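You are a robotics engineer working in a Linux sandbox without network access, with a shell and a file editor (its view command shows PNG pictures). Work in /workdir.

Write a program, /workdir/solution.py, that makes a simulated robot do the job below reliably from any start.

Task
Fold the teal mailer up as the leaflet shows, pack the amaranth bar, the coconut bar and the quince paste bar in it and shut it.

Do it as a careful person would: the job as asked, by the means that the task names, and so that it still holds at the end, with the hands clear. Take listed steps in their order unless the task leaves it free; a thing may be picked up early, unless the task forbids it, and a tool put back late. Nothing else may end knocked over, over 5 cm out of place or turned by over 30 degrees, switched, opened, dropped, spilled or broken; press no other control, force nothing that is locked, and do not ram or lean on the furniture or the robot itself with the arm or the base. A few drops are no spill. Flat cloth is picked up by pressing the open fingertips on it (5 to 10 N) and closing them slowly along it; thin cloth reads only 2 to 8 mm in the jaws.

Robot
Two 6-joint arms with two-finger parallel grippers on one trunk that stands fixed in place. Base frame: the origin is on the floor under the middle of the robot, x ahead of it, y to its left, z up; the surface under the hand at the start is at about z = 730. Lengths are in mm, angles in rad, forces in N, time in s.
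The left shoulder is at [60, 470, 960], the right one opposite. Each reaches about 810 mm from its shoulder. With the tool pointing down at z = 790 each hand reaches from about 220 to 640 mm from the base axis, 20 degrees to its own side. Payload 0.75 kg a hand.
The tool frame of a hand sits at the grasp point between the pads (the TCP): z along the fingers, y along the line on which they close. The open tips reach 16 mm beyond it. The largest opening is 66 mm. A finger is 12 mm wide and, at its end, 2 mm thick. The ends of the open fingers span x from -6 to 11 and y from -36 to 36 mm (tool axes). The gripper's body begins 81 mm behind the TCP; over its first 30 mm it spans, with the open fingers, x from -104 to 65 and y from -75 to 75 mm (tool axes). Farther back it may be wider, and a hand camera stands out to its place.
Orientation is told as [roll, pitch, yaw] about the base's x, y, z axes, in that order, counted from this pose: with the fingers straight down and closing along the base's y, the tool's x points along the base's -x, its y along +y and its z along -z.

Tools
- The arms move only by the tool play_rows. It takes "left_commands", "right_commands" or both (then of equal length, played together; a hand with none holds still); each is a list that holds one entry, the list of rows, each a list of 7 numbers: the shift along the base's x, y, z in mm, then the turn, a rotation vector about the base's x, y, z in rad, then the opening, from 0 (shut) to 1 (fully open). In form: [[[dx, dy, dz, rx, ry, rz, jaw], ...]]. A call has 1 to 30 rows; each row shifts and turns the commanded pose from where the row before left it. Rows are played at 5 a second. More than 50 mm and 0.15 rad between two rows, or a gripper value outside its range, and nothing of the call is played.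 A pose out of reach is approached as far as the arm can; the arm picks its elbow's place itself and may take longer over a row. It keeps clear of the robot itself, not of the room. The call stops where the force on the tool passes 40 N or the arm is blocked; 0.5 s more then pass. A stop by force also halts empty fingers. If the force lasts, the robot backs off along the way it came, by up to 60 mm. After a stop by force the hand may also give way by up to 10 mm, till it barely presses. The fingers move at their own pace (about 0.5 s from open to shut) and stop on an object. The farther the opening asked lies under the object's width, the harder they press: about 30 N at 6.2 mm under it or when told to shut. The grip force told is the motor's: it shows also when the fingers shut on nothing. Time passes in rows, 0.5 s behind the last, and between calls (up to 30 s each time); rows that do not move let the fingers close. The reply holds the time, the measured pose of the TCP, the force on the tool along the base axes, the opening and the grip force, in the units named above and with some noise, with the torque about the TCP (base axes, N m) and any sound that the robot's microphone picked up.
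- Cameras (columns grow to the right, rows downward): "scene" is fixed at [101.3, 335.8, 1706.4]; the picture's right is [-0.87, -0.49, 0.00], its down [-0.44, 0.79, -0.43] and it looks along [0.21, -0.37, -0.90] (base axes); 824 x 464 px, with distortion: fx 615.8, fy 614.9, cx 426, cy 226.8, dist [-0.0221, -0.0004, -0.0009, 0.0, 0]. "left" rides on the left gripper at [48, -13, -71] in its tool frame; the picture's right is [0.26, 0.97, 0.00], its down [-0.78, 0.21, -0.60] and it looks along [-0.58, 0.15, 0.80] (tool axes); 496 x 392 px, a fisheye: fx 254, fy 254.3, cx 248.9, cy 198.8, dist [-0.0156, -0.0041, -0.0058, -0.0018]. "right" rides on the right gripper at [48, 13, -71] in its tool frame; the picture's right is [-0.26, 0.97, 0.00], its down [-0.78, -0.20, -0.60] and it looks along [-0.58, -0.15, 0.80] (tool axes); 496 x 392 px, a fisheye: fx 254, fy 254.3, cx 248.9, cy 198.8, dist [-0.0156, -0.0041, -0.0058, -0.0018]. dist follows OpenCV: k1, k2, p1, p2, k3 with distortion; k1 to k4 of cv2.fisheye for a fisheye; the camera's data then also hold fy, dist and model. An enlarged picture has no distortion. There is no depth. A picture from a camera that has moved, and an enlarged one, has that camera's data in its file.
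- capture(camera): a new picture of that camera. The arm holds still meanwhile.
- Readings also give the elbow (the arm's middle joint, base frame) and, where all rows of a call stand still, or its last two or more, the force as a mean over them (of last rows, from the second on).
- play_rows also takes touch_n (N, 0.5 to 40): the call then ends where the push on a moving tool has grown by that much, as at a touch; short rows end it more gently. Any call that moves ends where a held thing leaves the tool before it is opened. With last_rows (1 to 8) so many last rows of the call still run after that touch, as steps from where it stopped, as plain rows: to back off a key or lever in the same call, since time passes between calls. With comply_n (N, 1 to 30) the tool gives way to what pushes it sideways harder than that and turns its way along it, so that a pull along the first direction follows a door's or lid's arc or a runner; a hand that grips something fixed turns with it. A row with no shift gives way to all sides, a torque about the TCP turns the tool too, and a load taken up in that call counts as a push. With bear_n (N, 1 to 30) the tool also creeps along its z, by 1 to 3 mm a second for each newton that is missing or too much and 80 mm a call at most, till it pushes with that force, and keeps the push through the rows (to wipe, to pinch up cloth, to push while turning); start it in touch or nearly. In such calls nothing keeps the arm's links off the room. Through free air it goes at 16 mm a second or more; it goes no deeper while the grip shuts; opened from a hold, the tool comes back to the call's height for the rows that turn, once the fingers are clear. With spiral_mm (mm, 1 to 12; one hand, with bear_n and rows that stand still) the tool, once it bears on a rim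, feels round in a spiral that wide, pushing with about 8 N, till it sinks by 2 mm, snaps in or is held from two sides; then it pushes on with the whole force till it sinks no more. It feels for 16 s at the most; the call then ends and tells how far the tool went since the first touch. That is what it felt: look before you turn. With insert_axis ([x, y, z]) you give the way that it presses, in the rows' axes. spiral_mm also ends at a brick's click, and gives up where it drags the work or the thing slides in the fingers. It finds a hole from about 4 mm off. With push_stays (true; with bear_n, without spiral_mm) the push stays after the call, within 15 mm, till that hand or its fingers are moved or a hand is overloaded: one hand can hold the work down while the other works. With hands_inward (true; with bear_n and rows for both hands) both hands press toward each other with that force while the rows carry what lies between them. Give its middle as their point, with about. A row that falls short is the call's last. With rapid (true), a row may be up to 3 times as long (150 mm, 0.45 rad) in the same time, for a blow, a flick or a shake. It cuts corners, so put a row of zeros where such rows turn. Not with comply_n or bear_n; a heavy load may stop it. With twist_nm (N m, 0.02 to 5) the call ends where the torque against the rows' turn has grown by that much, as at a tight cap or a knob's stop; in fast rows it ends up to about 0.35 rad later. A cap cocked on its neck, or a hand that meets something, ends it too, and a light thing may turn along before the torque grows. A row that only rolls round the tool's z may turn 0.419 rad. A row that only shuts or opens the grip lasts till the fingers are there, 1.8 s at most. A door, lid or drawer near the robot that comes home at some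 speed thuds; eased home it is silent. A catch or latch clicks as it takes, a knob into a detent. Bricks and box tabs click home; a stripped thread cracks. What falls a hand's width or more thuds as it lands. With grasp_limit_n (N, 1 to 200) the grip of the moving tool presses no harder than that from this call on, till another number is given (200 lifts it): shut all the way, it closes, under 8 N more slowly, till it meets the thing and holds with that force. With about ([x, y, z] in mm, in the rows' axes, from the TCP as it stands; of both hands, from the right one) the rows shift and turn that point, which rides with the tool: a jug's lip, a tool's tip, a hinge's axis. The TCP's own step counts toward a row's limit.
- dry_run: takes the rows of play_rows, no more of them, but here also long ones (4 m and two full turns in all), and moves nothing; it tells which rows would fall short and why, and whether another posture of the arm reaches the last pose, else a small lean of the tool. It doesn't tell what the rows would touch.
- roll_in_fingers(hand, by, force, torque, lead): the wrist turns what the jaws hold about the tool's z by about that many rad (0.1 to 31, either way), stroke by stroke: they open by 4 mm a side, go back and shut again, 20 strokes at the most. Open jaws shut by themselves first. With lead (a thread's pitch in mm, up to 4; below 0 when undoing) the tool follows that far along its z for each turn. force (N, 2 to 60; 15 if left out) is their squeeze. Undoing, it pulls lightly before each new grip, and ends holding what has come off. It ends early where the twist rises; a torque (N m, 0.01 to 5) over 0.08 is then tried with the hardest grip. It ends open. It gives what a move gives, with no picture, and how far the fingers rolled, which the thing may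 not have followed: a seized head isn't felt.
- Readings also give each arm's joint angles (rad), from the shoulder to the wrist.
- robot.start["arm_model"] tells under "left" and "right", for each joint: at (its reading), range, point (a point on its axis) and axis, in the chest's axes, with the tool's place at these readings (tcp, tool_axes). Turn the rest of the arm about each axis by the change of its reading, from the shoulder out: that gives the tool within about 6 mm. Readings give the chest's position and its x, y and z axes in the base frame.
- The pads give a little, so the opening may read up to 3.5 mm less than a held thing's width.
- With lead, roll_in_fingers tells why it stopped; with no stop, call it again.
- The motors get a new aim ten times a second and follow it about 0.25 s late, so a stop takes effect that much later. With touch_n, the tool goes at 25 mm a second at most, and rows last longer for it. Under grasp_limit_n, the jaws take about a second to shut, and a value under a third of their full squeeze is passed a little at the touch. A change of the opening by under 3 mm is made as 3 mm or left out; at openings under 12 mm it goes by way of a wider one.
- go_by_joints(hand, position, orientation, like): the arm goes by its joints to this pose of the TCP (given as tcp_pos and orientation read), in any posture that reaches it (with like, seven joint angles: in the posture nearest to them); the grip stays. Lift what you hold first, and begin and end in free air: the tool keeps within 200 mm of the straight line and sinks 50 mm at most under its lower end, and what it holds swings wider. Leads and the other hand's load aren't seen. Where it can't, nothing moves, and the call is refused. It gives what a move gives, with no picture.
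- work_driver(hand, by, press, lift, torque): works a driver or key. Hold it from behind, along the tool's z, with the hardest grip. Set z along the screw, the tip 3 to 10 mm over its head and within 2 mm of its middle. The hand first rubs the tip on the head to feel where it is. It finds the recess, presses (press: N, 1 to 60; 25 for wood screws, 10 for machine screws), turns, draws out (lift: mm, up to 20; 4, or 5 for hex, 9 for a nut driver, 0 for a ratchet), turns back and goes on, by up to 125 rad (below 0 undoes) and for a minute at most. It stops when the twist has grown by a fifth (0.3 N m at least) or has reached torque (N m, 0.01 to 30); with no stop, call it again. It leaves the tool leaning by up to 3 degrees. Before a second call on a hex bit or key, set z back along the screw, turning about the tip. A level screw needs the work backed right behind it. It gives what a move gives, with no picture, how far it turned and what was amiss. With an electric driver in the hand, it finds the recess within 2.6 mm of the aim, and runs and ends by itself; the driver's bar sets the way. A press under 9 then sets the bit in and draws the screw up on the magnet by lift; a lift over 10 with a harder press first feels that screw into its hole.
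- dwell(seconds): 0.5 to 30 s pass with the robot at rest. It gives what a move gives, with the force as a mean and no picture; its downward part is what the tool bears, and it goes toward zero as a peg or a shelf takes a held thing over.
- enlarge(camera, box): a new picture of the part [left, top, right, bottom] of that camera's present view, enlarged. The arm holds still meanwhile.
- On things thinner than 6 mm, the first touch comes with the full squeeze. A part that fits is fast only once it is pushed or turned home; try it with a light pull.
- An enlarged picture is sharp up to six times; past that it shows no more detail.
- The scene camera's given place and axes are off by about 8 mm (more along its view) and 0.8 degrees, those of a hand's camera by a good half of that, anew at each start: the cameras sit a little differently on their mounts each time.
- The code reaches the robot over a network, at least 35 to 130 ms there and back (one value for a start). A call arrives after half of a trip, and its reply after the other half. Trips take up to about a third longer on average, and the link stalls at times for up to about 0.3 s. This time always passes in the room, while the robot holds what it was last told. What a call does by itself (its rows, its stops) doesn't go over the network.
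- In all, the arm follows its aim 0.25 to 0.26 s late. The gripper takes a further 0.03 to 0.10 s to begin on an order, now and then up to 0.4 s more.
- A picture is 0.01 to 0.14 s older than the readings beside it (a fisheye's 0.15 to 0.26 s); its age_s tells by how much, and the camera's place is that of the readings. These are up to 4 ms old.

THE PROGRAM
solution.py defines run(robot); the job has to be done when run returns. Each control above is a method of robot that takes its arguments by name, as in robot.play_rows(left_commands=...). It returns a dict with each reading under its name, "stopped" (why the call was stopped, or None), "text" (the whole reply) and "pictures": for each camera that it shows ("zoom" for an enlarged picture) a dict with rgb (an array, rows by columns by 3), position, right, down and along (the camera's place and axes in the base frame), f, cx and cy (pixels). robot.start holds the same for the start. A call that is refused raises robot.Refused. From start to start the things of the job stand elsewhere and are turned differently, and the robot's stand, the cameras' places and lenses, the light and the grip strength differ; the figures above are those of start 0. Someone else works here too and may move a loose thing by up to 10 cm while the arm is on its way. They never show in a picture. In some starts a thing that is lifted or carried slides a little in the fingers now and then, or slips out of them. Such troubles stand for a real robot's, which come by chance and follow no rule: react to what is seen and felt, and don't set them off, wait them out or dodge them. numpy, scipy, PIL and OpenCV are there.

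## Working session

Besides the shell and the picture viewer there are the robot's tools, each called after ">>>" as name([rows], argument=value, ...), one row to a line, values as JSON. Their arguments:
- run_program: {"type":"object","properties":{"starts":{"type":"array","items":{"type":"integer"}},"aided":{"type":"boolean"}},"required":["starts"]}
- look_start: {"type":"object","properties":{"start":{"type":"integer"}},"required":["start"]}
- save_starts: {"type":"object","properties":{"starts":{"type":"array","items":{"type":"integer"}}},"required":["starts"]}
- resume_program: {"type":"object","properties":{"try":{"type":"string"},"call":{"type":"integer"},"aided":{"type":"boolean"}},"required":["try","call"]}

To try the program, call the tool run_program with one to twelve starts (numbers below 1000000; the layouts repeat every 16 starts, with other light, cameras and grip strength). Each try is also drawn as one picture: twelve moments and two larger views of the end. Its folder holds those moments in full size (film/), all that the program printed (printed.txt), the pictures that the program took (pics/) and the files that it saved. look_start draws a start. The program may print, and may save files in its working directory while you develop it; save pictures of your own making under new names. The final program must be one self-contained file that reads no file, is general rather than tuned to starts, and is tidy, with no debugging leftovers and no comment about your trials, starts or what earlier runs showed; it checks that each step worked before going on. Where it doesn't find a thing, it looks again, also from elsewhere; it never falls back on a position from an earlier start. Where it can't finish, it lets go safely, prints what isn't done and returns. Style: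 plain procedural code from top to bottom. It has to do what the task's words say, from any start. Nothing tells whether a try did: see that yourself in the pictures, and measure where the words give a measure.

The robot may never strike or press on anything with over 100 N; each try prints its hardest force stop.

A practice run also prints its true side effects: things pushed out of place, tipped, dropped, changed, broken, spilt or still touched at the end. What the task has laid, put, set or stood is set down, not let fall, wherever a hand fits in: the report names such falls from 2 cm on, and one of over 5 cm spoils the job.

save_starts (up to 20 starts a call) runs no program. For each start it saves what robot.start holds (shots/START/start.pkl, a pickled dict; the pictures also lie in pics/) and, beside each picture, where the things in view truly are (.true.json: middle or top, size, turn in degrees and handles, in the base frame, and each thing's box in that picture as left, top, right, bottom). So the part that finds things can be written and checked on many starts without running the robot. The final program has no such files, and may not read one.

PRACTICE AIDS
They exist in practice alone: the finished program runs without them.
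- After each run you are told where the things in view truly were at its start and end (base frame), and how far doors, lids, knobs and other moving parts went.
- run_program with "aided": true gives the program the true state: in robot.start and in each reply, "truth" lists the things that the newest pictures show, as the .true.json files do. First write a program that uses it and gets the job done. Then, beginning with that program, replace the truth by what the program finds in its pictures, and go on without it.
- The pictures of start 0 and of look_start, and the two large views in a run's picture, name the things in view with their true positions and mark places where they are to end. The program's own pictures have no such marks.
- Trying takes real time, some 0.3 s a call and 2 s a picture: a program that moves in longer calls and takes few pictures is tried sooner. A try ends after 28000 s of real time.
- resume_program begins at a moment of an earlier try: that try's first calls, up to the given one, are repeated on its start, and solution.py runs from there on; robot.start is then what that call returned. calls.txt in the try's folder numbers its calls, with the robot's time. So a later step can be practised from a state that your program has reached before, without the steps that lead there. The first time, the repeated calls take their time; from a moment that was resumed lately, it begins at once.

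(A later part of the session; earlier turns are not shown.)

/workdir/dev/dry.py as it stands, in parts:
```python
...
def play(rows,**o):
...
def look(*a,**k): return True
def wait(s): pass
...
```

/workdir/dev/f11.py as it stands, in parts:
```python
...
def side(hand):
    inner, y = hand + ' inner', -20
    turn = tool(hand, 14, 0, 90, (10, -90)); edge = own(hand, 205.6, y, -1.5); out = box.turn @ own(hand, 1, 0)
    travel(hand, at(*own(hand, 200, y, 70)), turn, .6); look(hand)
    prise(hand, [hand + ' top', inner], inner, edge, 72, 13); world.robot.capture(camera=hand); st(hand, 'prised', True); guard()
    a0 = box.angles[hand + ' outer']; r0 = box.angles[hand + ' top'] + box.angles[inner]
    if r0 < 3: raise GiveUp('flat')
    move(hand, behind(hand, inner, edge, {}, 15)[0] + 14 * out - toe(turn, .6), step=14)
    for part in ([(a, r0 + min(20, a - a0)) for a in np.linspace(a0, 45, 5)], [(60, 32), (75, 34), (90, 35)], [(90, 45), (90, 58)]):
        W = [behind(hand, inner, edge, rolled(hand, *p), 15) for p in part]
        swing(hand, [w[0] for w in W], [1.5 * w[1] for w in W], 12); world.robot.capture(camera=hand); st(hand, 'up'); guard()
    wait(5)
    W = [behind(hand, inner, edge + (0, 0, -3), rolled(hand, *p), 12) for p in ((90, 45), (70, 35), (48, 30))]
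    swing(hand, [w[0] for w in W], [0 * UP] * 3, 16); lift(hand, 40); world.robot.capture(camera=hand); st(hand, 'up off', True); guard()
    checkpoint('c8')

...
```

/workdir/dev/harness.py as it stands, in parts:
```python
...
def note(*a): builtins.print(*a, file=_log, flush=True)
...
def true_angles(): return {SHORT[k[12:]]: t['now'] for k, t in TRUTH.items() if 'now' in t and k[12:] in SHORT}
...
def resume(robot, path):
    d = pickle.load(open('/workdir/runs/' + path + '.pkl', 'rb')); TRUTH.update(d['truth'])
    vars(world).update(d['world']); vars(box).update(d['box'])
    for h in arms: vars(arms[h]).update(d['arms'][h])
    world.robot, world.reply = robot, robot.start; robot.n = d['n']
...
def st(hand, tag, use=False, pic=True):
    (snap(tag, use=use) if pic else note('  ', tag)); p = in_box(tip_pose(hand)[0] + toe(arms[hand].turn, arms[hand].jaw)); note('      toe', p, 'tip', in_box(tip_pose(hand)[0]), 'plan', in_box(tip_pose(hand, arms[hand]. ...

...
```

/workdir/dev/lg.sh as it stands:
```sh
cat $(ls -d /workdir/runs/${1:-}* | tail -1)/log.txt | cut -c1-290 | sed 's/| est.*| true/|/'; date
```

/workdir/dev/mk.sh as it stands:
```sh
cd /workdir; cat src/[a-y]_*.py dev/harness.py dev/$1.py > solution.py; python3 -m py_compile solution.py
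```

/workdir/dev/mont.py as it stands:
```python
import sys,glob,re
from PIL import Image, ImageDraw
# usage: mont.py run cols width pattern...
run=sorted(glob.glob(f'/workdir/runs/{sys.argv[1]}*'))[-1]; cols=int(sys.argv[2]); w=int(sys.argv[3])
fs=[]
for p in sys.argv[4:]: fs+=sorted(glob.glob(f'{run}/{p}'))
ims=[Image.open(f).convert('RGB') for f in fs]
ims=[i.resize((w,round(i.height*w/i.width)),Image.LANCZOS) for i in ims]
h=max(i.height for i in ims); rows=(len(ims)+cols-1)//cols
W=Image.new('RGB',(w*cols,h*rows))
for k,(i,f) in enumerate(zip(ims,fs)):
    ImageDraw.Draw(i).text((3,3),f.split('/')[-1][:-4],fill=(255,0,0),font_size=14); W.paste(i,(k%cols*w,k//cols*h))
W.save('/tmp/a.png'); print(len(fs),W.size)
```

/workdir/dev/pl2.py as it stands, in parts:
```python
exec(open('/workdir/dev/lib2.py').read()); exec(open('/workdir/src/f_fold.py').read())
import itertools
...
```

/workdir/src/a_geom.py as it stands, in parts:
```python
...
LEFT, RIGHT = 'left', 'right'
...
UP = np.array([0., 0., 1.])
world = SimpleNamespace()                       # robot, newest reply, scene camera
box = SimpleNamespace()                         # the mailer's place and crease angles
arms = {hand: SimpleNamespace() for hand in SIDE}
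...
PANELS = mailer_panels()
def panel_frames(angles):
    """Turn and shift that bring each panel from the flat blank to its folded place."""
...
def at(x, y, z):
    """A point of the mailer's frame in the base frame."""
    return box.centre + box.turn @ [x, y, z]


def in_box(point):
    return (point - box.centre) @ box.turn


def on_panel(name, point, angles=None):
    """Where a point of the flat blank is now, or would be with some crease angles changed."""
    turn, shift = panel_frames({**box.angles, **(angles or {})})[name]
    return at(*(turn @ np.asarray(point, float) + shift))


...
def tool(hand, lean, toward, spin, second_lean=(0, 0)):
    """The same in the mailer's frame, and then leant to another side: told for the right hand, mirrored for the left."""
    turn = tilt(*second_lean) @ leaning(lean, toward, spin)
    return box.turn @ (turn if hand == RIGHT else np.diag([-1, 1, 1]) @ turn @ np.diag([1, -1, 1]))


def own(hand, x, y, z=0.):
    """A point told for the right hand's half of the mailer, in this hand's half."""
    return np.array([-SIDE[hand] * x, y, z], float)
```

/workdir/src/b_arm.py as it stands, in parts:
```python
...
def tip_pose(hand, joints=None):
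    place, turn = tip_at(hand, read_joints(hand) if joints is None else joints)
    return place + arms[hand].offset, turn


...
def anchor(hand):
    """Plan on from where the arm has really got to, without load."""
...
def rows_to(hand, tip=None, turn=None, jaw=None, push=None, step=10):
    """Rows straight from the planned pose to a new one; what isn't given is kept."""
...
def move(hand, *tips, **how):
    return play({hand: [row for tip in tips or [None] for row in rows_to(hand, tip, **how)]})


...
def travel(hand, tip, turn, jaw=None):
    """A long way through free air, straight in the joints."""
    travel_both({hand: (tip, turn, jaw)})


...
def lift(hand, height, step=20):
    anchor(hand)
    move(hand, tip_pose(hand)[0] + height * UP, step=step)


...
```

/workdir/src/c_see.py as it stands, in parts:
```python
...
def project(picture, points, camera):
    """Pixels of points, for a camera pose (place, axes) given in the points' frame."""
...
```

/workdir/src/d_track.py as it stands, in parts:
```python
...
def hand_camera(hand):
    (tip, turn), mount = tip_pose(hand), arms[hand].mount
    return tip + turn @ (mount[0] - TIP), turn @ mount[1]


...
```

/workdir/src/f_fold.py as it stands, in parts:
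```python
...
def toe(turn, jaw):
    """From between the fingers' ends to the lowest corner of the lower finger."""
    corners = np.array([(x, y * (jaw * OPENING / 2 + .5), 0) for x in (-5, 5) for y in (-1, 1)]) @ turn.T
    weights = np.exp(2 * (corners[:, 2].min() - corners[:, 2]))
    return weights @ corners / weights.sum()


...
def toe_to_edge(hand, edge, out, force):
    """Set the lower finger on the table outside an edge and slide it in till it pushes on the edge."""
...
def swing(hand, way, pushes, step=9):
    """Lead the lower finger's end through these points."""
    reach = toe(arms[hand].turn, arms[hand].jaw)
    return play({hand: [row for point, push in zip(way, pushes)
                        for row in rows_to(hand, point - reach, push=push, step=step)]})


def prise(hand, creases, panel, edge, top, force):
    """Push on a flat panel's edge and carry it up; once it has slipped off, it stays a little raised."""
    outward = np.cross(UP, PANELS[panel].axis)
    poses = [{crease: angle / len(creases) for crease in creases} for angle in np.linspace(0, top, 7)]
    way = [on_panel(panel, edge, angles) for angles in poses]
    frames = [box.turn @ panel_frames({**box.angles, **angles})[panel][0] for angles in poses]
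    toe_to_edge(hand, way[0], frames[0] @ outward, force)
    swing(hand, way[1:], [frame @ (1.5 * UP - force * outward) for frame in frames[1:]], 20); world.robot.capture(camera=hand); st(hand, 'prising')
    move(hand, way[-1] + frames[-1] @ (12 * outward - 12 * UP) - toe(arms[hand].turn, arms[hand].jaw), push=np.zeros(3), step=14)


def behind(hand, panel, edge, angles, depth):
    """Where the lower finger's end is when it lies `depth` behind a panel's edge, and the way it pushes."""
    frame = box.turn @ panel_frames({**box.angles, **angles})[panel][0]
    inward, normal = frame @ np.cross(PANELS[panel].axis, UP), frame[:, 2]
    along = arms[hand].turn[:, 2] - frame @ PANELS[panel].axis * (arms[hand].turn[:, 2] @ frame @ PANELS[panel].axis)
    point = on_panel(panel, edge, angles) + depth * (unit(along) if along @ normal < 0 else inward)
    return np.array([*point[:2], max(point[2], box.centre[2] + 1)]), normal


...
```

View /tmp/a.png

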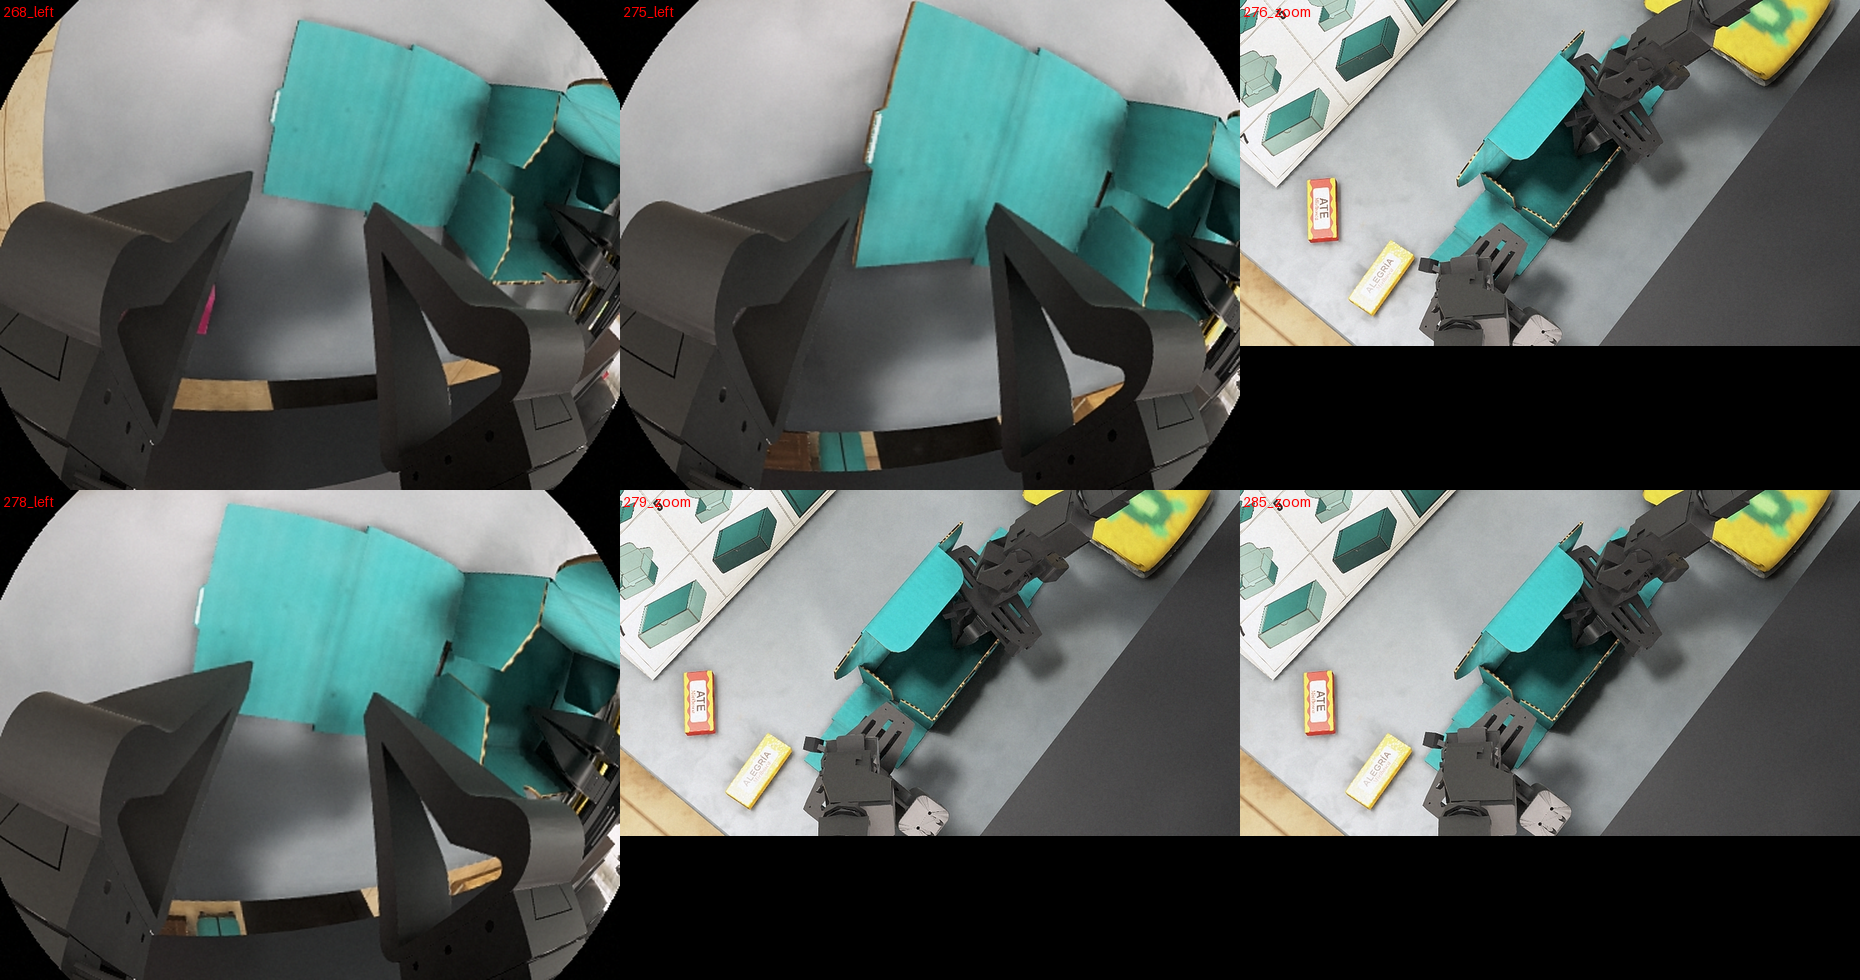

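```bash
cd /workdir; cat > dev/f12.py <<'EOF'
def close_up(hand, p, tag):
    pic = world.robot.start['pictures'][hand] if hand in world.robot.start.get('pictures', {}) else None
    if 'fish' not in vars(world): world.fish = world.robot.capture(camera=hand)['pictures'][hand]
    u, v = project(world.fish, p, hand_camera(hand))[0]
    time.sleep(.2)
    world.robot.enlarge(camera=hand, box=[float(u - 41), float(v - 33), float(u + 41), float(v + 33)])
    a = true_angles()
    e = in_box(on_panel(hand + ' inner', own(hand, 205.6, -20, -1.5), {k: a[k] for k in (hand + ' outer', hand + ' top', hand + ' inner')}))
    note(tag, {k[5:]: round(a[k], 1) for k in (hand + ' outer', hand + ' top', hand + ' inner')}, 'corner', e, TRUTH['teal mailer']['centre'][:2], TRUTH['teal mailer']['yaw']); st(hand, '', pic=False)
def trial(hand, lean, second, force, y=-20):
    inner = hand + ' inner'; creases = [hand + ' top', inner]
    turn = tool(hand, lean, 0, 90, (second, -90)); edge = own(hand, 205.6, y, -1.5); out = box.turn @ own(hand, 1, 0)
    travel(hand, at(*own(hand, 200, y, 70)), turn, .6); look(hand)
    toe_to_edge(hand, on_panel(inner, edge), out, force)
    close_up(hand, tip_pose(hand)[0] + toe(turn, .6), 'pushed')
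    for angle in (8, 16, 22, 26, 30, 34, 38, 44, 52):
        A = {c: angle / 2 for c in creases}
        frame = box.turn @ panel_frames({**box.angles, **A})[inner][0]
        swing(hand, [on_panel(inner, edge, A)], [frame @ (min(angle / 14, 2.2) * UP - force * own(hand, 1, 0))], 4)
        close_up(hand, tip_pose(hand)[0] + toe(turn, .6), f'plan {angle}')
        if angle > 15 and true_angles()[inner] < 4: break
    anchor(hand); move(hand, tip_pose(hand)[0] + 15 * out); lift(hand, 30); close_up(hand, at(*edge), 'rest')
    return true_angles()[inner] > 2
def body(robot):
    resume(robot, '036_start15/c7b')
    move(RIGHT, push=-23 * UP)
    trial(LEFT, 10, 0, 9) or trial(LEFT, -6, 0, 9)
EOF
sh dev/mk.sh f12
```

```text
(no output)
```

>>> resume_program(try="036_start15", call=217, aided=true)

```text
start 15: the program ran to its end; ended at 505 s after 30 calls; force stops 0; side effects: gift box is still touched; picture: runs/040_start15/film.png
truly, at the start (base frame, mm): teal mailer middle [295.0, -44.0, 731.0], turned -120.0 degrees; amaranth bar middle [446.0, 205.0, 738.0], turned -85.0 degrees; teal mailer inside top [299.0, -46.0, 733.0], turned -120.0 degrees; coconut bar middle [249.0, 225.0, 738.0], turned -98.0 degrees; quince paste bar middle [563.0, 185.0, 738.0], turned 134.0 degrees; teal mailer front wall middle [225.0, -5.0, 731.0], turned to 0.0 degrees (shut 90.0, open 0.0); teal mailer back wall middle [366.0, -85.0, 731.0], turned to -0.0 degrees (shut 90.0, open 0.0); teal mailer left outer wall middle [351.0, 54.0, 731.0], turned to -0.0 degrees (shut 90.0, open 0.0); teal mailer left inner wall middle [383.0, 110.0, 731.0], turned to -0.0 degrees (shut 90.0, open 0.0); teal mailer left front ear middle [277.0, 84.0, 731.0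], turned to -0.0 degrees (shut 90.0, open 0.0); teal mailer right outer wall middle [239.0, -143.0, 731.0], turned to -0.0 degrees (shut 90.0, open 0.0); teal mailer left back ear middle [415.0, 5.0, 731.0], turned to 0.0 degrees (shut 90.0, open 0.0); teal mailer right front ear middle [175.0, -94.0, 731.0], turned to -0.0 degrees (shut 90.0, open 0.0); teal mailer left wall top middle [368.0, 82.0, 731.0], turned to -0.0 degrees (shut 90.0, open 0.0); teal mailer right back ear middle [314.0, -173.0, 731.0], turned to 0.0 degrees (shut 90.0, open 0.0); teal mailer right wall top middle [223.0, -171.0, 731.0], turned to -0.0 degrees (shut 90.0, open 0.0)
truly, at the end (base frame, mm): teal mailer middle [368.0, -47.0, 731.0], turned -89.0 degrees; amaranth bar middle [446.0, 205.0, 738.0], turned -85.0 degrees; teal mailer inside top [372.0, -47.0, 733.0], turned -89.0 degrees; coconut bar middle [249.0, 225.0, 738.0], turned -98.0 degrees; quince paste bar middle [563.0, 185.0, 738.0], turned 134.0 degrees; teal mailer right front ear middle [335.0, -132.0, 762.0], turned to 78.2 degrees (shut 90.0, open 0.0); teal mailer front wall middle [313.0, -48.0, 760.0], turned to 82.5 degrees (shut 90.0, open 0.0); teal mailer right back ear middle [400.0, -128.0, 762.0], turned to 87.5 degrees (shut 90.0, open 0.0); teal mailer right outer wall middle [369.0, -160.0, 732.0], turned to 0.0 degrees (shut 90.0, open 0.0); teal mailer back wall middle [422.0, -47.0, 761.0], turned to 84.7 degrees (shut 90.0, open 0.0); teal mailer left inner wall middle [366.0, 130.0, 738.0], turned to 13.5 degrees (shut 90.0, open 0.0); teal mailer right wall top middle [369.0, -193.0, 732.0], turned to -0.0 degrees (shut 90.0, open 0.0); teal mailer left wall top middle [366.0, 99.0, 732.0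], turned to -1.4 degrees (shut 90.0, open 0.0); teal mailer left lid wing middle [421.0, 47.0, 840.0], turned to 0.1 degrees (shut 90.0, open 0.0); teal mailer left front ear middle [334.0, 32.0, 762.0], turned to 89.3 degrees (shut 90.0, open 0.0); teal mailer lid middle [422.0, -47.0, 840.0], turned to 8.7 degrees (shut 90.0, open 0.0)
truly, parts that move: teal mailer front wall turns from 90 (shut) to 0 (open) degrees: 0 at the start, 0 to 82.5 on the way, 82.5 at the end; teal mailer back wall turns from 90 (shut) to 0 (open) degrees: -0 at the start, -0 to 84.8 on the way, 84.7 at the end; teal mailer left outer wall turns from 90 (shut) to 0 (open) degrees: -0 at the start, -0 to 2.3 on the way, 0.1 at the end; teal mailer left inner wall turns from 90 (shut) to 0 (open) degrees: -0 at the start, -0 to 36 on the way, 13.5 at the end; teal mailer left front ear turns from 90 (shut) to 0 (open) degrees: -0 at the start, -0 to 89.3 on the way, 89.3 at the end; teal mailer right outer wall turns from 90 (shut) to 0 (open) degrees: -0 at the start, -0 to -0 on the way, 0 at the end; teal mailer left back ear turns from 90 (shut) to 0 (open) degrees: 0 at the start, 0 to 92.5 on the way, 92.5 at the end; teal mailer right front ear turns from 90 (shut) to 0 (open) degrees: -0 at the start, -0 to 78.2 on the way, 78.2 at the end
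```

```bash
cd /workdir; sh dev/lg.sh | grep -v '^ *$'; python3 dev/mont.py 040 6 320 'pics/*zoom.png'
```

```text
look left 121 [0.3 0.7 0.6] moved [ 1.2 -0.2 -1.3] offset [0.  0.  0.8]
   pushing
      toe [-203.4  -18.3    0.1] tip [-183.4  -18.3    3.6] plan [-185.6  -20.     2. ] F [-13.4  -3.8  -1.2] w 42.2
pushed {'outer': 0.3, 'top': 0.3, 'inner': 0.0} corner [-205.6  -20.    -0.5] [368.0, -47.0] -89.0
      toe [-203.4  -18.3    0.1] tip [-183.4  -18.3    3.6] plan [-185.6  -20.     2. ] F [-13.4  -3.8  -1.2] w 42.2
plan 8 {'outer': 2.3, 'top': 1.2, 'inner': 0.9} corner [-205.5  -20.     5.6] [368.0, -47.0] -89.0
      toe [-203.2  -17.4    6.2] tip [-183.2  -17.4    9.7] plan [-185.3  -20.    10.4] F [-11.6  -2.4  -2.9] w 41.8
plan 16 {'outer': -0.0, 'top': 7.8, 'inner': 8.4} corner [-203.7  -20.    15.2] [368.0, -47.0] -89.0
      toe [-201.2  -16.9   16.2] tip [-181.2  -16.9   19.7] plan [-183.8  -20.    18.6] F [-10.5  -3.3  -2.1] w 41.8
plan 22 {'outer': -0.0, 'top': 11.1, 'inner': 11.9} corner [-201.6  -20.    22. ] [368.0, -47.0] -89.0
      toe [-198.9  -16.6   23. ] tip [-178.9  -16.6   26.5] plan [-181.9  -20.    24.6] F [-11.9  -3.4  -0.3] w 41.4
plan 26 {'outer': -0.0, 'top': 13.9, 'inner': 14.6} corner [-199.3  -20.    27.2] [368.0, -47.0] -89.0
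      toe [-196.8  -16.3   28.1] tip [-176.8  -16.3   31.6] plan [-180.4  -20.    28.4] F [-10.2  -3.3  -0.4] w 41.4
plan 30 {'outer': -0.0, 'top': 14.4, 'inner': 19.2} corner [-196.8  -20.    31.7] [368.0, -47.0] -89.0
      toe [-194.2  -16.4   32.9] tip [-174.2  -16.4   36.4] plan [-178.6  -20.    32.2] F [-9.8 -2.8  0.6] w 41.4
plan 34 {'outer': -0.0, 'top': 14.4, 'inner': 25.0} corner [-193.5  -20.    36.3] [368.0, -47.0] -89.0
      toe [-190.8  -16.4   37.5] tip [-170.9  -16.4   41. ] plan [-176.5  -20.    35.8] F [-8.3 -2.2  1.2] w 41.1
plan 38 {'outer': -0.0, 'top': 14.4, 'inner': 31.0} corner [-189.7  -20.    40.8] [368.0, -47.0] -89.0
      toe [-187.3  -16.4   41.8] tip [-167.3  -16.4   45.4] plan [-174.2  -20.    39.3] F [-5.1 -0.4  0. ] w 40.7
plan 44 {'outer': -0.0, 'top': 14.4, 'inner': 36.0} corner [-186.1  -20.    44.2] [368.0, -47.0] -89.0
      toe [-183.6  -16.5   45.6] tip [-163.6  -16.5   49.1] plan [-170.3  -20.    44.2] F [-4.5 -0.2 -1.1] w 40.7
plan 52 {'outer': 0.1, 'top': -1.4, 'inner': 13.5} corner [-204.6  -20.    10.4] [368.0, -47.0] -89.0
      toe [-175.8  -19.5   51. ] tip [-155.8  -19.5   54.5] plan [-164.4  -20.    50. ] F [-0.6 -0.5 -2. ] w 40.0
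rest {'outer': 0.1, 'top': -1.4, 'inner': 13.5} corner [-204.6  -20.    10.4] [368.0, -47.0] -89.0
      toe [-190.4  -17.3   85.2] tip [-170.4  -17.4   88.8] plan [-172.1  -20.7   85. ] F [-0.1  0.2 -2.9] w 40.0
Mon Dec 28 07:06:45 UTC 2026
11 (1920, 640)
```

View /tmp/a.png

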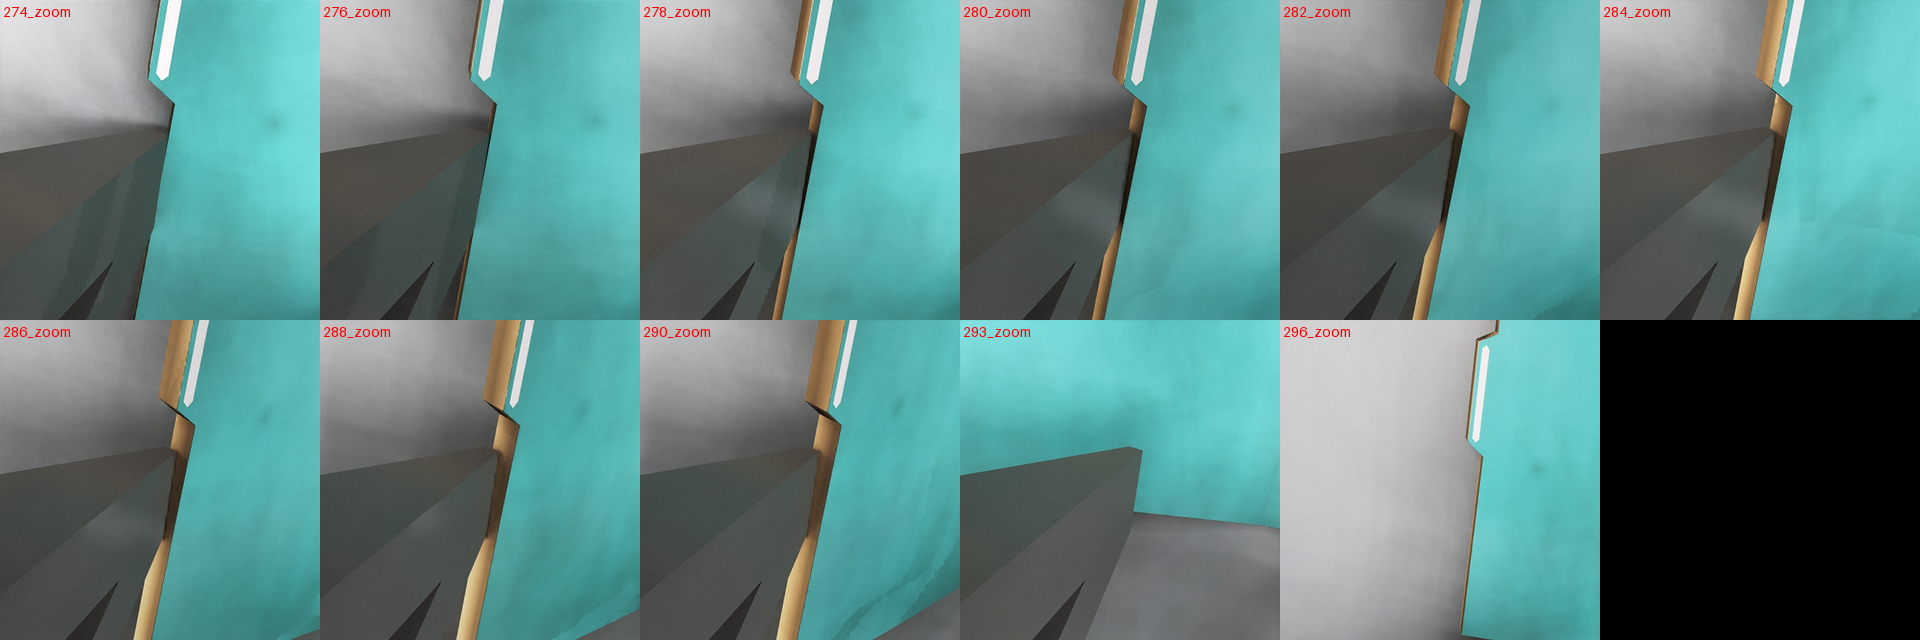

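```bash
cd /workdir; python3 - <<'EOF'
s=open('src/f_fold.py').read()
a=s.index('def prise'); b=s.index('def behind')
s=s[:a]+'''def prise(hand, creases, panel, edge, top, force):
    """Push on a flat panel's edge and carry it up; once it has slipped off, it stays a little raised."""
    outward = np.cross(UP, PANELS[panel].axis)
    parts = np.linspace(0, 1, 7)
    poses = [{crease: part * top / len(creases) for crease in creases} for part in parts]
    way = [on_panel(panel, edge, angles) for angles in poses]
    frames = [box.turn @ panel_frames({**box.angles, **angles})[panel][0] for angles in poses]
    toe_to_edge(hand, way[0], frames[0] @ outward, force)
    swing(hand, way[1:], [force * frame @ (.2 * part * UP - (1 + .3 * part) * outward)
                          for part, frame in zip(parts[1:], frames[1:])], 6); world.robot.capture(camera=hand); st(hand, 'prising')
    move(hand, way[-1] + frames[-1] @ (12 * outward - 12 * UP) - toe(arms[hand].turn, arms[hand].jaw), push=np.zeros(3), step=14)


'''+s[b:]
open('src/f_fold.py','w').write(s)
s=open('dev/f11.py').read()
s=s.replace("""    inner, y = hand + ' inner', -20
    turn = tool(hand, 14, 0, 90, (10, -90));""","""    inner, y = hand + ' inner', -27
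    turn = tool(hand, 10, 0, 90);""").replace("inner, edge, 72, 13)","inner, edge, 56, 9)")
s=s.replace("""    move(hand, behind(hand, inner, edge, {}, 15)[0] + 14 * out - toe(turn, .6), step=14)
""","""    turn = tool(hand, 18, 0, 90, (10, -90))
    move(hand, behind(hand, inner, edge, {}, 15)[0] + 14 * out - toe(turn, .6), turn=turn, step=14)
""")
open('dev/f11.py','w').write(s)
EOF
sed -i "s/'prised':{'left top':5,'left inner':3,/'prised':{'left top':0,'left inner':13,/" dev/exp1.txt
sh dev/mk.sh f11; python3 dev/dry.py "$(cat dev/exp1.txt)"
```

```text
r  2 body (-2, 'rail/right wing') fing (0, 'floor') hand 99 low 58 plat 86 q2 0.63 q3 1.85 q5 0.30 q4 0.6 q6 2.2
-- pushing
-- prising
-- prised
l  4 body (66, 'rail/left wing') fing (5, 'left inner') hand 99 low 66 plat 20 q2 0.48 q3 1.92 q5 0.25 q4 0.5 q6 2.7
l swing 12 body (63, 'cube/left wing') fing (-2, 'left inner') hand 99 low 66 plat 20 q2 0.51 q3 1.82 q5 0.26 q4 0.4 q6 2.7
-- up
-- up
-- up
-- up off
-- roll ready
-- roll
l  6 body (1, 'rail/left inner') fing (5, 'tuck') hand 19 low 99 plat 30 q2 0.74 q3 1.43 q5 0.82 q4 0.1 q6 2.0
-- roll
l  2 body (-2, 'rail/left inner') fing (5, 'left front ear') hand 14 low 99 plat 29 q2 0.79 q3 1.36 q5 0.88 q4 0.1 q6 2.0
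-- roll
l  3 body (-1, 'rail/left inner') fing (-1, 'left front ear') hand 15 low 99 plat 29 q2 0.78 q3 1.37 q5 0.93 q4 0.1 q6 2.0
-- pinched
l  1 body (-1, 'rail/left inner') fing (3, 'left outer') hand 17 low 99 plat 29 q2 0.78 q3 1.38 q5 0.93 q4 0.1 q6 2.0
l lift 4 body (11, 'cube/tuck') fing (2, 'tuck') hand 21 low 99 plat 31 q2 0.74 q3 1.35 q5 0.97 q4 0.1 q6 2.0
-- let go
```

>>> resume_program(try="036_start15", call=217, aided=true)

```text
start 15: the program ran to its end; ended at 531 s after 48 calls; force stops 0; side effects: none; picture: runs/041_start15/film.png
truly, at the start (base frame, mm): teal mailer middle [295.0, -44.0, 731.0], turned -120.0 degrees; amaranth bar middle [446.0, 205.0, 738.0], turned -85.0 degrees; teal mailer inside top [299.0, -46.0, 733.0], turned -120.0 degrees; coconut bar middle [249.0, 225.0, 738.0], turned -98.0 degrees; quince paste bar middle [563.0, 185.0, 738.0], turned 134.0 degrees; teal mailer front wall middle [225.0, -5.0, 731.0], turned to 0.0 degrees (shut 90.0, open 0.0); teal mailer back wall middle [366.0, -85.0, 731.0], turned to -0.0 degrees (shut 90.0, open 0.0); teal mailer left outer wall middle [351.0, 54.0, 731.0], turned to -0.0 degrees (shut 90.0, open 0.0); teal mailer left inner wall middle [383.0, 110.0, 731.0], turned to -0.0 degrees (shut 90.0, open 0.0); teal mailer left front ear middle [277.0, 84.0, 731.0], turned to -0.0 degrees (shut 90.0, open 0.0); teal mailer right outer wall middle [239.0, -143.0, 731.0], turned to -0.0 degrees (shut 90.0, open 0.0); teal mailer left back ear middle [415.0, 5.0, 731.0], turned to 0.0 degrees (shut 90.0, open 0.0); teal mailer right front ear middle [175.0, -94.0, 731.0], turned to -0.0 degrees (shut 90.0, open 0.0); teal mailer left wall top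 middle [368.0, 82.0, 731.0], turned to -0.0 degrees (shut 90.0, open 0.0); teal mailer right back ear middle [314.0, -173.0, 731.0], turned to 0.0 degrees (shut 90.0, open 0.0); teal mailer right wall top middle [223.0, -171.0, 731.0], turned to -0.0 degrees (shut 90.0, open 0.0)
truly, at the end (base frame, mm): teal mailer middle [372.0, -47.0, 731.0], turned -92.0 degrees; amaranth bar middle [446.0, 205.0, 738.0], turned -85.0 degrees; teal mailer inside top [376.0, -47.0, 733.0], turned -92.0 degrees; coconut bar middle [249.0, 225.0, 738.0], turned -98.0 degrees; quince paste bar middle [563.0, 185.0, 738.0], turned 134.0 degrees; teal mailer right front ear middle [334.0, -133.0, 762.0], turned to 70.1 degrees (shut 90.0, open 0.0); teal mailer front wall middle [316.0, -44.0, 760.0], turned to 82.0 degrees (shut 90.0, open 0.0); teal mailer right back ear middle [401.0, -129.0, 762.0], turned to 87.4 degrees (shut 90.0, open 0.0); teal mailer left inner wall middle [375.0, 50.0, 800.0], turned to 70.4 degrees (shut 90.0, open 0.0); teal mailer right outer wall middle [367.0, -160.0, 732.0], turned to 0.6 degrees (shut 90.0, open 0.0); teal mailer back wall middle [427.0, -49.0, 761.0], turned to 82.7 degrees (shut 90.0, open 0.0); teal mailer left lid wing middle [433.0, 44.0, 840.0], turned to 0.1 degrees (shut 90.0, open 0.0); teal mailer tuck flap middle [403.0, -48.0, 883.0], turned to 104.0 degrees (shut 90.0, open 0.0); teal mailer left wall top middle [376.0, 73.0, 782.0], turned to 24.3 degrees (shut 90.0, open 0.0); teal mailer left front ear middle [342.0, 35.0, 762.0], turned to 89.5 degrees (shut 90.0, open 0.0); teal mailer lid middle [430.0, -49.0, 840.0], turned to 8.5 degrees (shut 90.0, open 0.0)
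truly, parts that move: teal mailer front wall turns from 90 (shut) to 0 (open) degrees: 0 at the start, 0 to 82.5 on the way, 82 at the end; teal mailer back wall turns from 90 (shut) to 0 (open) degrees: -0 at the start, -0 to 84.8 on the way, 82.7 at the end; teal mailer left outer wall turns from 90 (shut) to 0 (open) degrees: -0 at the start, -0 to 92.5 on the way, 87.9 at the end; teal mailer left inner wall turns from 90 (shut) to 0 (open) degrees: -0 at the start, -0 to 126.3 on the way, 70.4 at the end; teal mailer left front ear turns from 90 (shut) to 0 (open) degrees: -0 at the start, -0 to 109.4 on the way, 89.5 at the end; teal mailer right outer wall turns from 90 (shut) to 0 (open) degrees: -0 at the start, -0 to 0.6 on the way, 0.6 at the end; teal mailer left back ear turns from 90 (shut) to 0 (open) degrees: 0 at the start, 0 to 121 on the way, 89.4 at the end; teal mailer right front ear turns from 90 (shut) to 0 (open) degrees: -0 at the start, -0 to 78.2 on the way, 70.1 at the end
```

```bash
cd /workdir; sh dev/lg.sh | grep -v '^ *$'; python3 dev/mont.py 041 5 390 'pics/*left.png'
```

```text
look left 110 [0.4 0.8 0.8] moved [ 1.  -0.1 -1.4] offset [0.  0.  0.8]
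   pushing
      toe [-203.1  -25.     0.9] tip [-183.1  -25.     4.5] plan [-185.6  -27.     2. ] F [-13.9  -4.5  -0.6] w 42.2
[227 t=493] prising (111) | [368.0, -47.0] -89.0 0 RFear=78 front=82 RBear=88 back=85 lid=9 LFear=89 LBear=92 Linner=15 tuck=104
      toe [-177.8  -30.1   46.7] tip [-157.9  -29.9   50.2] plan [-163.9  -28.3   52.6] F [-4.4 -3.   0.4] w 40.0
[230 t=494] prised (138) | [368.0, -47.0] -89.0 0 RFear=78 front=82 RBear=88 back=85 lid=9 LFear=89 LBear=92 Linner=15 tuck=104
      toe [-200.5  -27.5   53.6] tip [-180.5  -27.3   57.1] plan [-180.4  -28.4   55.9] F [ 3.9  3.  -1.9] w 40.0
[234 t=499] up (92) | [368.0, -47.0] -89.0 0 RFear=78 front=82 RBear=88 back=85 lid=9 LFear=89 LBear=92 Ltop=8 Linner=30 Louter=46 tuck=104
      toe [-135.1  -23.7   91.3] tip [-115.7  -20.3   98.3] plan [-117.9  -22.8   95.4] F [-5.9 -1.6  0.3] w 40.3
[237 t=502] up (91) | [368.0, -47.0] -89.0 0 RFear=78 front=82 RBear=88 back=85 lid=9 LFear=90 LBear=92 Ltop=9 Linner=30 Louter=46 tuck=104
      toe [-56.5 -25.5 101.5] tip [-37.2 -22.  108.5] plan [-38.4 -23.5 107. ] F [-7.2 -2.8  1. ] w 40.0
[240 t=503] up (87) | [368.0, -47.0] -89.0 0 RFear=78 front=82 RBear=88 back=85 lid=9 LFear=92 LBear=92 Ltop=20 Linner=42 Louter=91 tuck=104
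      toe [-43.2 -25.3  88.7] tip [-23.8 -21.8  95.7] plan [-24.8 -23.6  93.9] F [-7.1 -2.9  1.4] w 40.3
[245 t=512] up off (95) | [368.0, -47.0] -89.0 0 RFear=78 front=82 RBear=88 back=85 lid=9 LFear=89 LBear=92 Ltop=9 Linner=21 Louter=51 tuck=104
      toe [-135.6  -23.9  138.7] tip [-116.3  -20.4  145.7] plan [-119.3  -22.6  141.1] F [-1.   0.1 -3.9] w 40.0
CHECKPOINT c8 after call 245 clock 512.5
look left 154 [0.4 0.3 0.6] moved [-0.  -1.2 -1.1] offset [0.  0.  1.6]
[249 t=516] roll ready (142) | [368.0, -47.0] -89.0 0 RFear=78 front=82 RBear=88 back=85 lid=9 LFear=89 LBear=92 Ltop=9 Linner=21 Louter=51 tuck=104
      toe [-203.2  -16.5   77.3] tip [-174.5  -13.1   85.1] plan [-174.5  -13.1   85.1] F [-3.3 -2.2  0.9] w 58.1
[252 t=521] roll (89) | [367.0, -47.0] -89.0 0 RFear=78 front=82 RBear=88 back=85 lid=9 LFear=92 LBear=92 Ltop=36 Linner=52 Louter=91 tuck=104
      toe [-89.9 -18.2  57.9] tip [-60.7 -14.4  63.1] plan [-63.4 -16.8  58.3] F [-5.5 -3.4  2.2] w 57.7
[255 t=523] roll (93) | [368.0, -47.0] -89.0 0 RFear=78 front=82 RBear=88 back=84 lid=9 LFear=109 LBear=121 Ltop=38 Linner=80 Louter=92 tuck=104
      toe [-83.1 -18.   38. ] tip [-61.1 -13.7  41.1] plan [-66.7 -19.   28.6] F [-10.3  -4.3  11.7] w 44.4
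  TEXT 256 stopped in row 3 (left hand): the held thing left the tool; the commanded pose is now the measured one
CUT []
[258 t=525] roll (43) | [368.0, -47.0] -89.0 0 RFear=78 front=82 RBear=88 back=83 lid=9 LFear=90 LBear=90 Ltop=34 Linner=126 Louter=90 tuck=104
      toe [-73.7 -23.   23. ] tip [-73.7 -18.4  23.8] plan [-73.7 -18.4  23.8] F [-3.6 -0.9  2.2] w 21.1
[261 t=528] pinched (47) | [370.0, -48.0] -91.0 0 RFear=78 front=82 RBear=88 back=83 lid=9 LFear=90 LBear=90 Ltop=53 Linner=123 Louter=90 tuck=104
      toe [-76.3 -23.2  24.3] tip [-76.5 -18.6  25.1] plan [-78.4 -22.4  20. ] F [-0.7  1.1 -3.8] w 10.4
CHECKPOINT c9 after call 261 clock 527.6
[265 t=531] let go (75) | [372.0, -47.0] -92.0 0 RFear=70 front=82 RBear=87 back=83 lid=8 LFear=90 LBear=89 Ltop=24 Linner=70 Louter=88 tuck=104
      toe [-66.2 -16.3 114.7] tip [-66.4 -11.7 115.6] plan [-75.1 -17.7 101.4] F [-0.6 -0.5 -3.8] w 29.2
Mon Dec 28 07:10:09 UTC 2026
13 (1950, 924)
```

View /tmp/a.png

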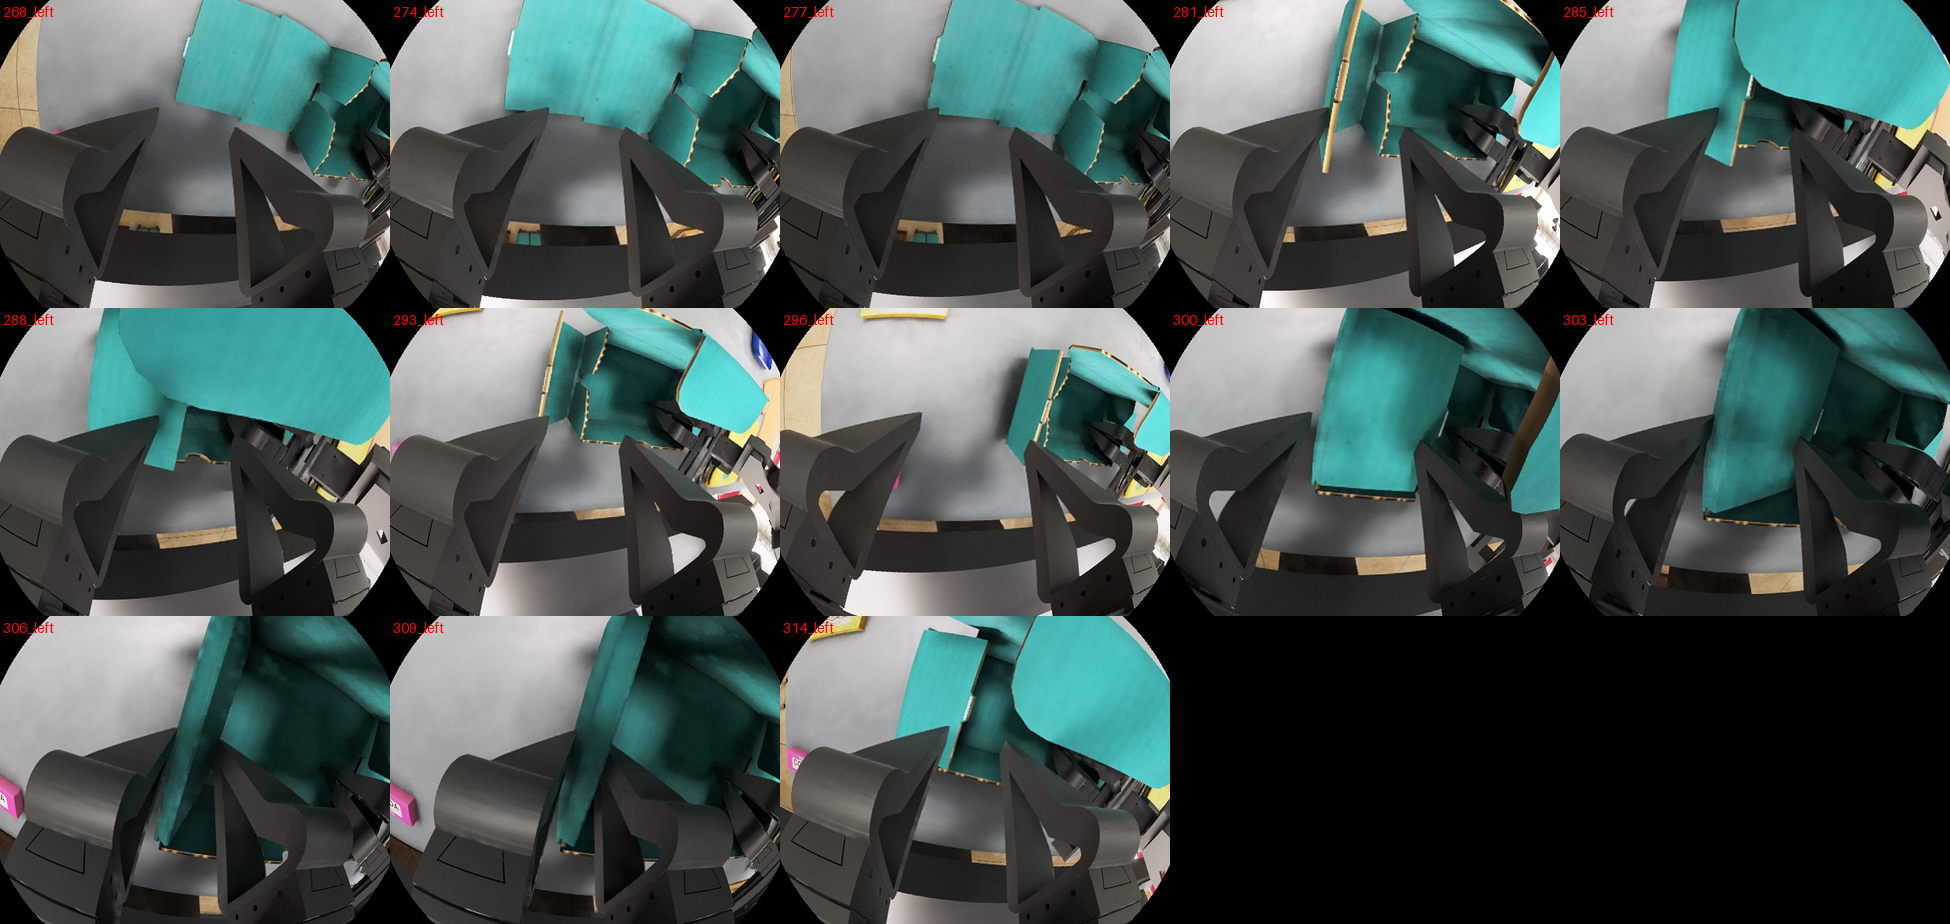

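```bash
cd /workdir; tail -42 runs/041_start15/calls.txt | cut -c1-160 | tail -22; python3 dev/mont.py 041 3 640 'pics/29[6-9]*zoom.png' 'pics/3*zoom.png'; cp /tmp/a.png /tmp/b.png
```

```text
244 512.6 s capture
245 512.7 s enlarge
246 513.8 s play_rows
247 514.2 s capture
248 515.8 s play_rows
249 515.9 s enlarge
250 520.6 s play_rows
251 520.7 s capture
252 520.8 s enlarge
253 522.8 s play_rows
254 522.9 s capture
255 523.0 s enlarge
256 525.0 s play_rows
257 525.1 s capture
258 525.2 s enlarge
259 527.6 s play_rows
260 527.7 s capture
261 527.8 s enlarge
262 529.5 s play_rows
263 530.9 s play_rows
264 531.0 s capture
265 531.3 s enlarge
6 (1920, 714)
```

View /tmp/b.png

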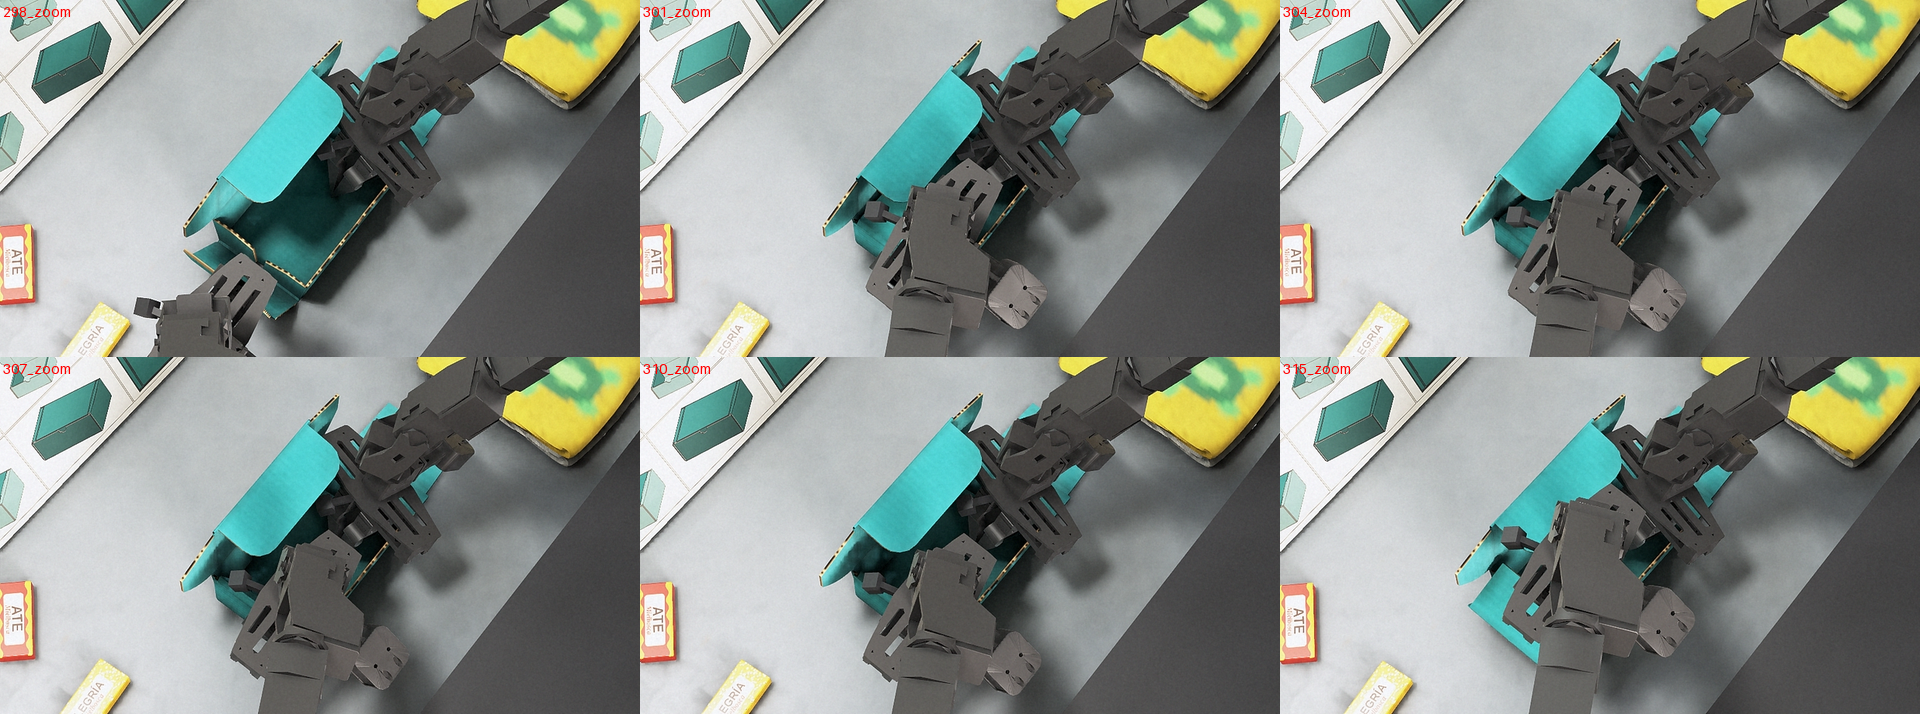

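```bash
cd /workdir; cat > dev/f12.py <<'EOF'
def shot(hand, tag):
    time.sleep(.2); world.robot.capture(camera=hand); a = true_angles()
    note(tag, {k[5:]: round(a[k], 1) for k in (hand + ' outer', hand + ' top', hand + ' inner')}, TRUTH['teal mailer']['centre'][:2], TRUTH['teal mailer']['yaw'], 'grip', world.reply[hand + '_gripper_force']); st(hand, '', pic=False)
def body(robot):
    resume(robot, '041_start15/c9'); hand = LEFT
    tip = tip_pose(hand)[0]
    for f in (10, 18, 26):
        move(hand, push=-f * UP); shot(hand, f'down {f}')
    move(hand, tip - 8 * UP, step=3); shot(hand, 'deeper')
    wait(5); shot(hand, 'waited')
    anchor(hand); move(hand, push=0 * UP)
    for g in (.25, .4):
        play({hand: rows_to(hand, jaw=g) * 4}); shot(hand, f'open {g}')
EOF
sh dev/mk.sh f12
```

```text
(no output)
```

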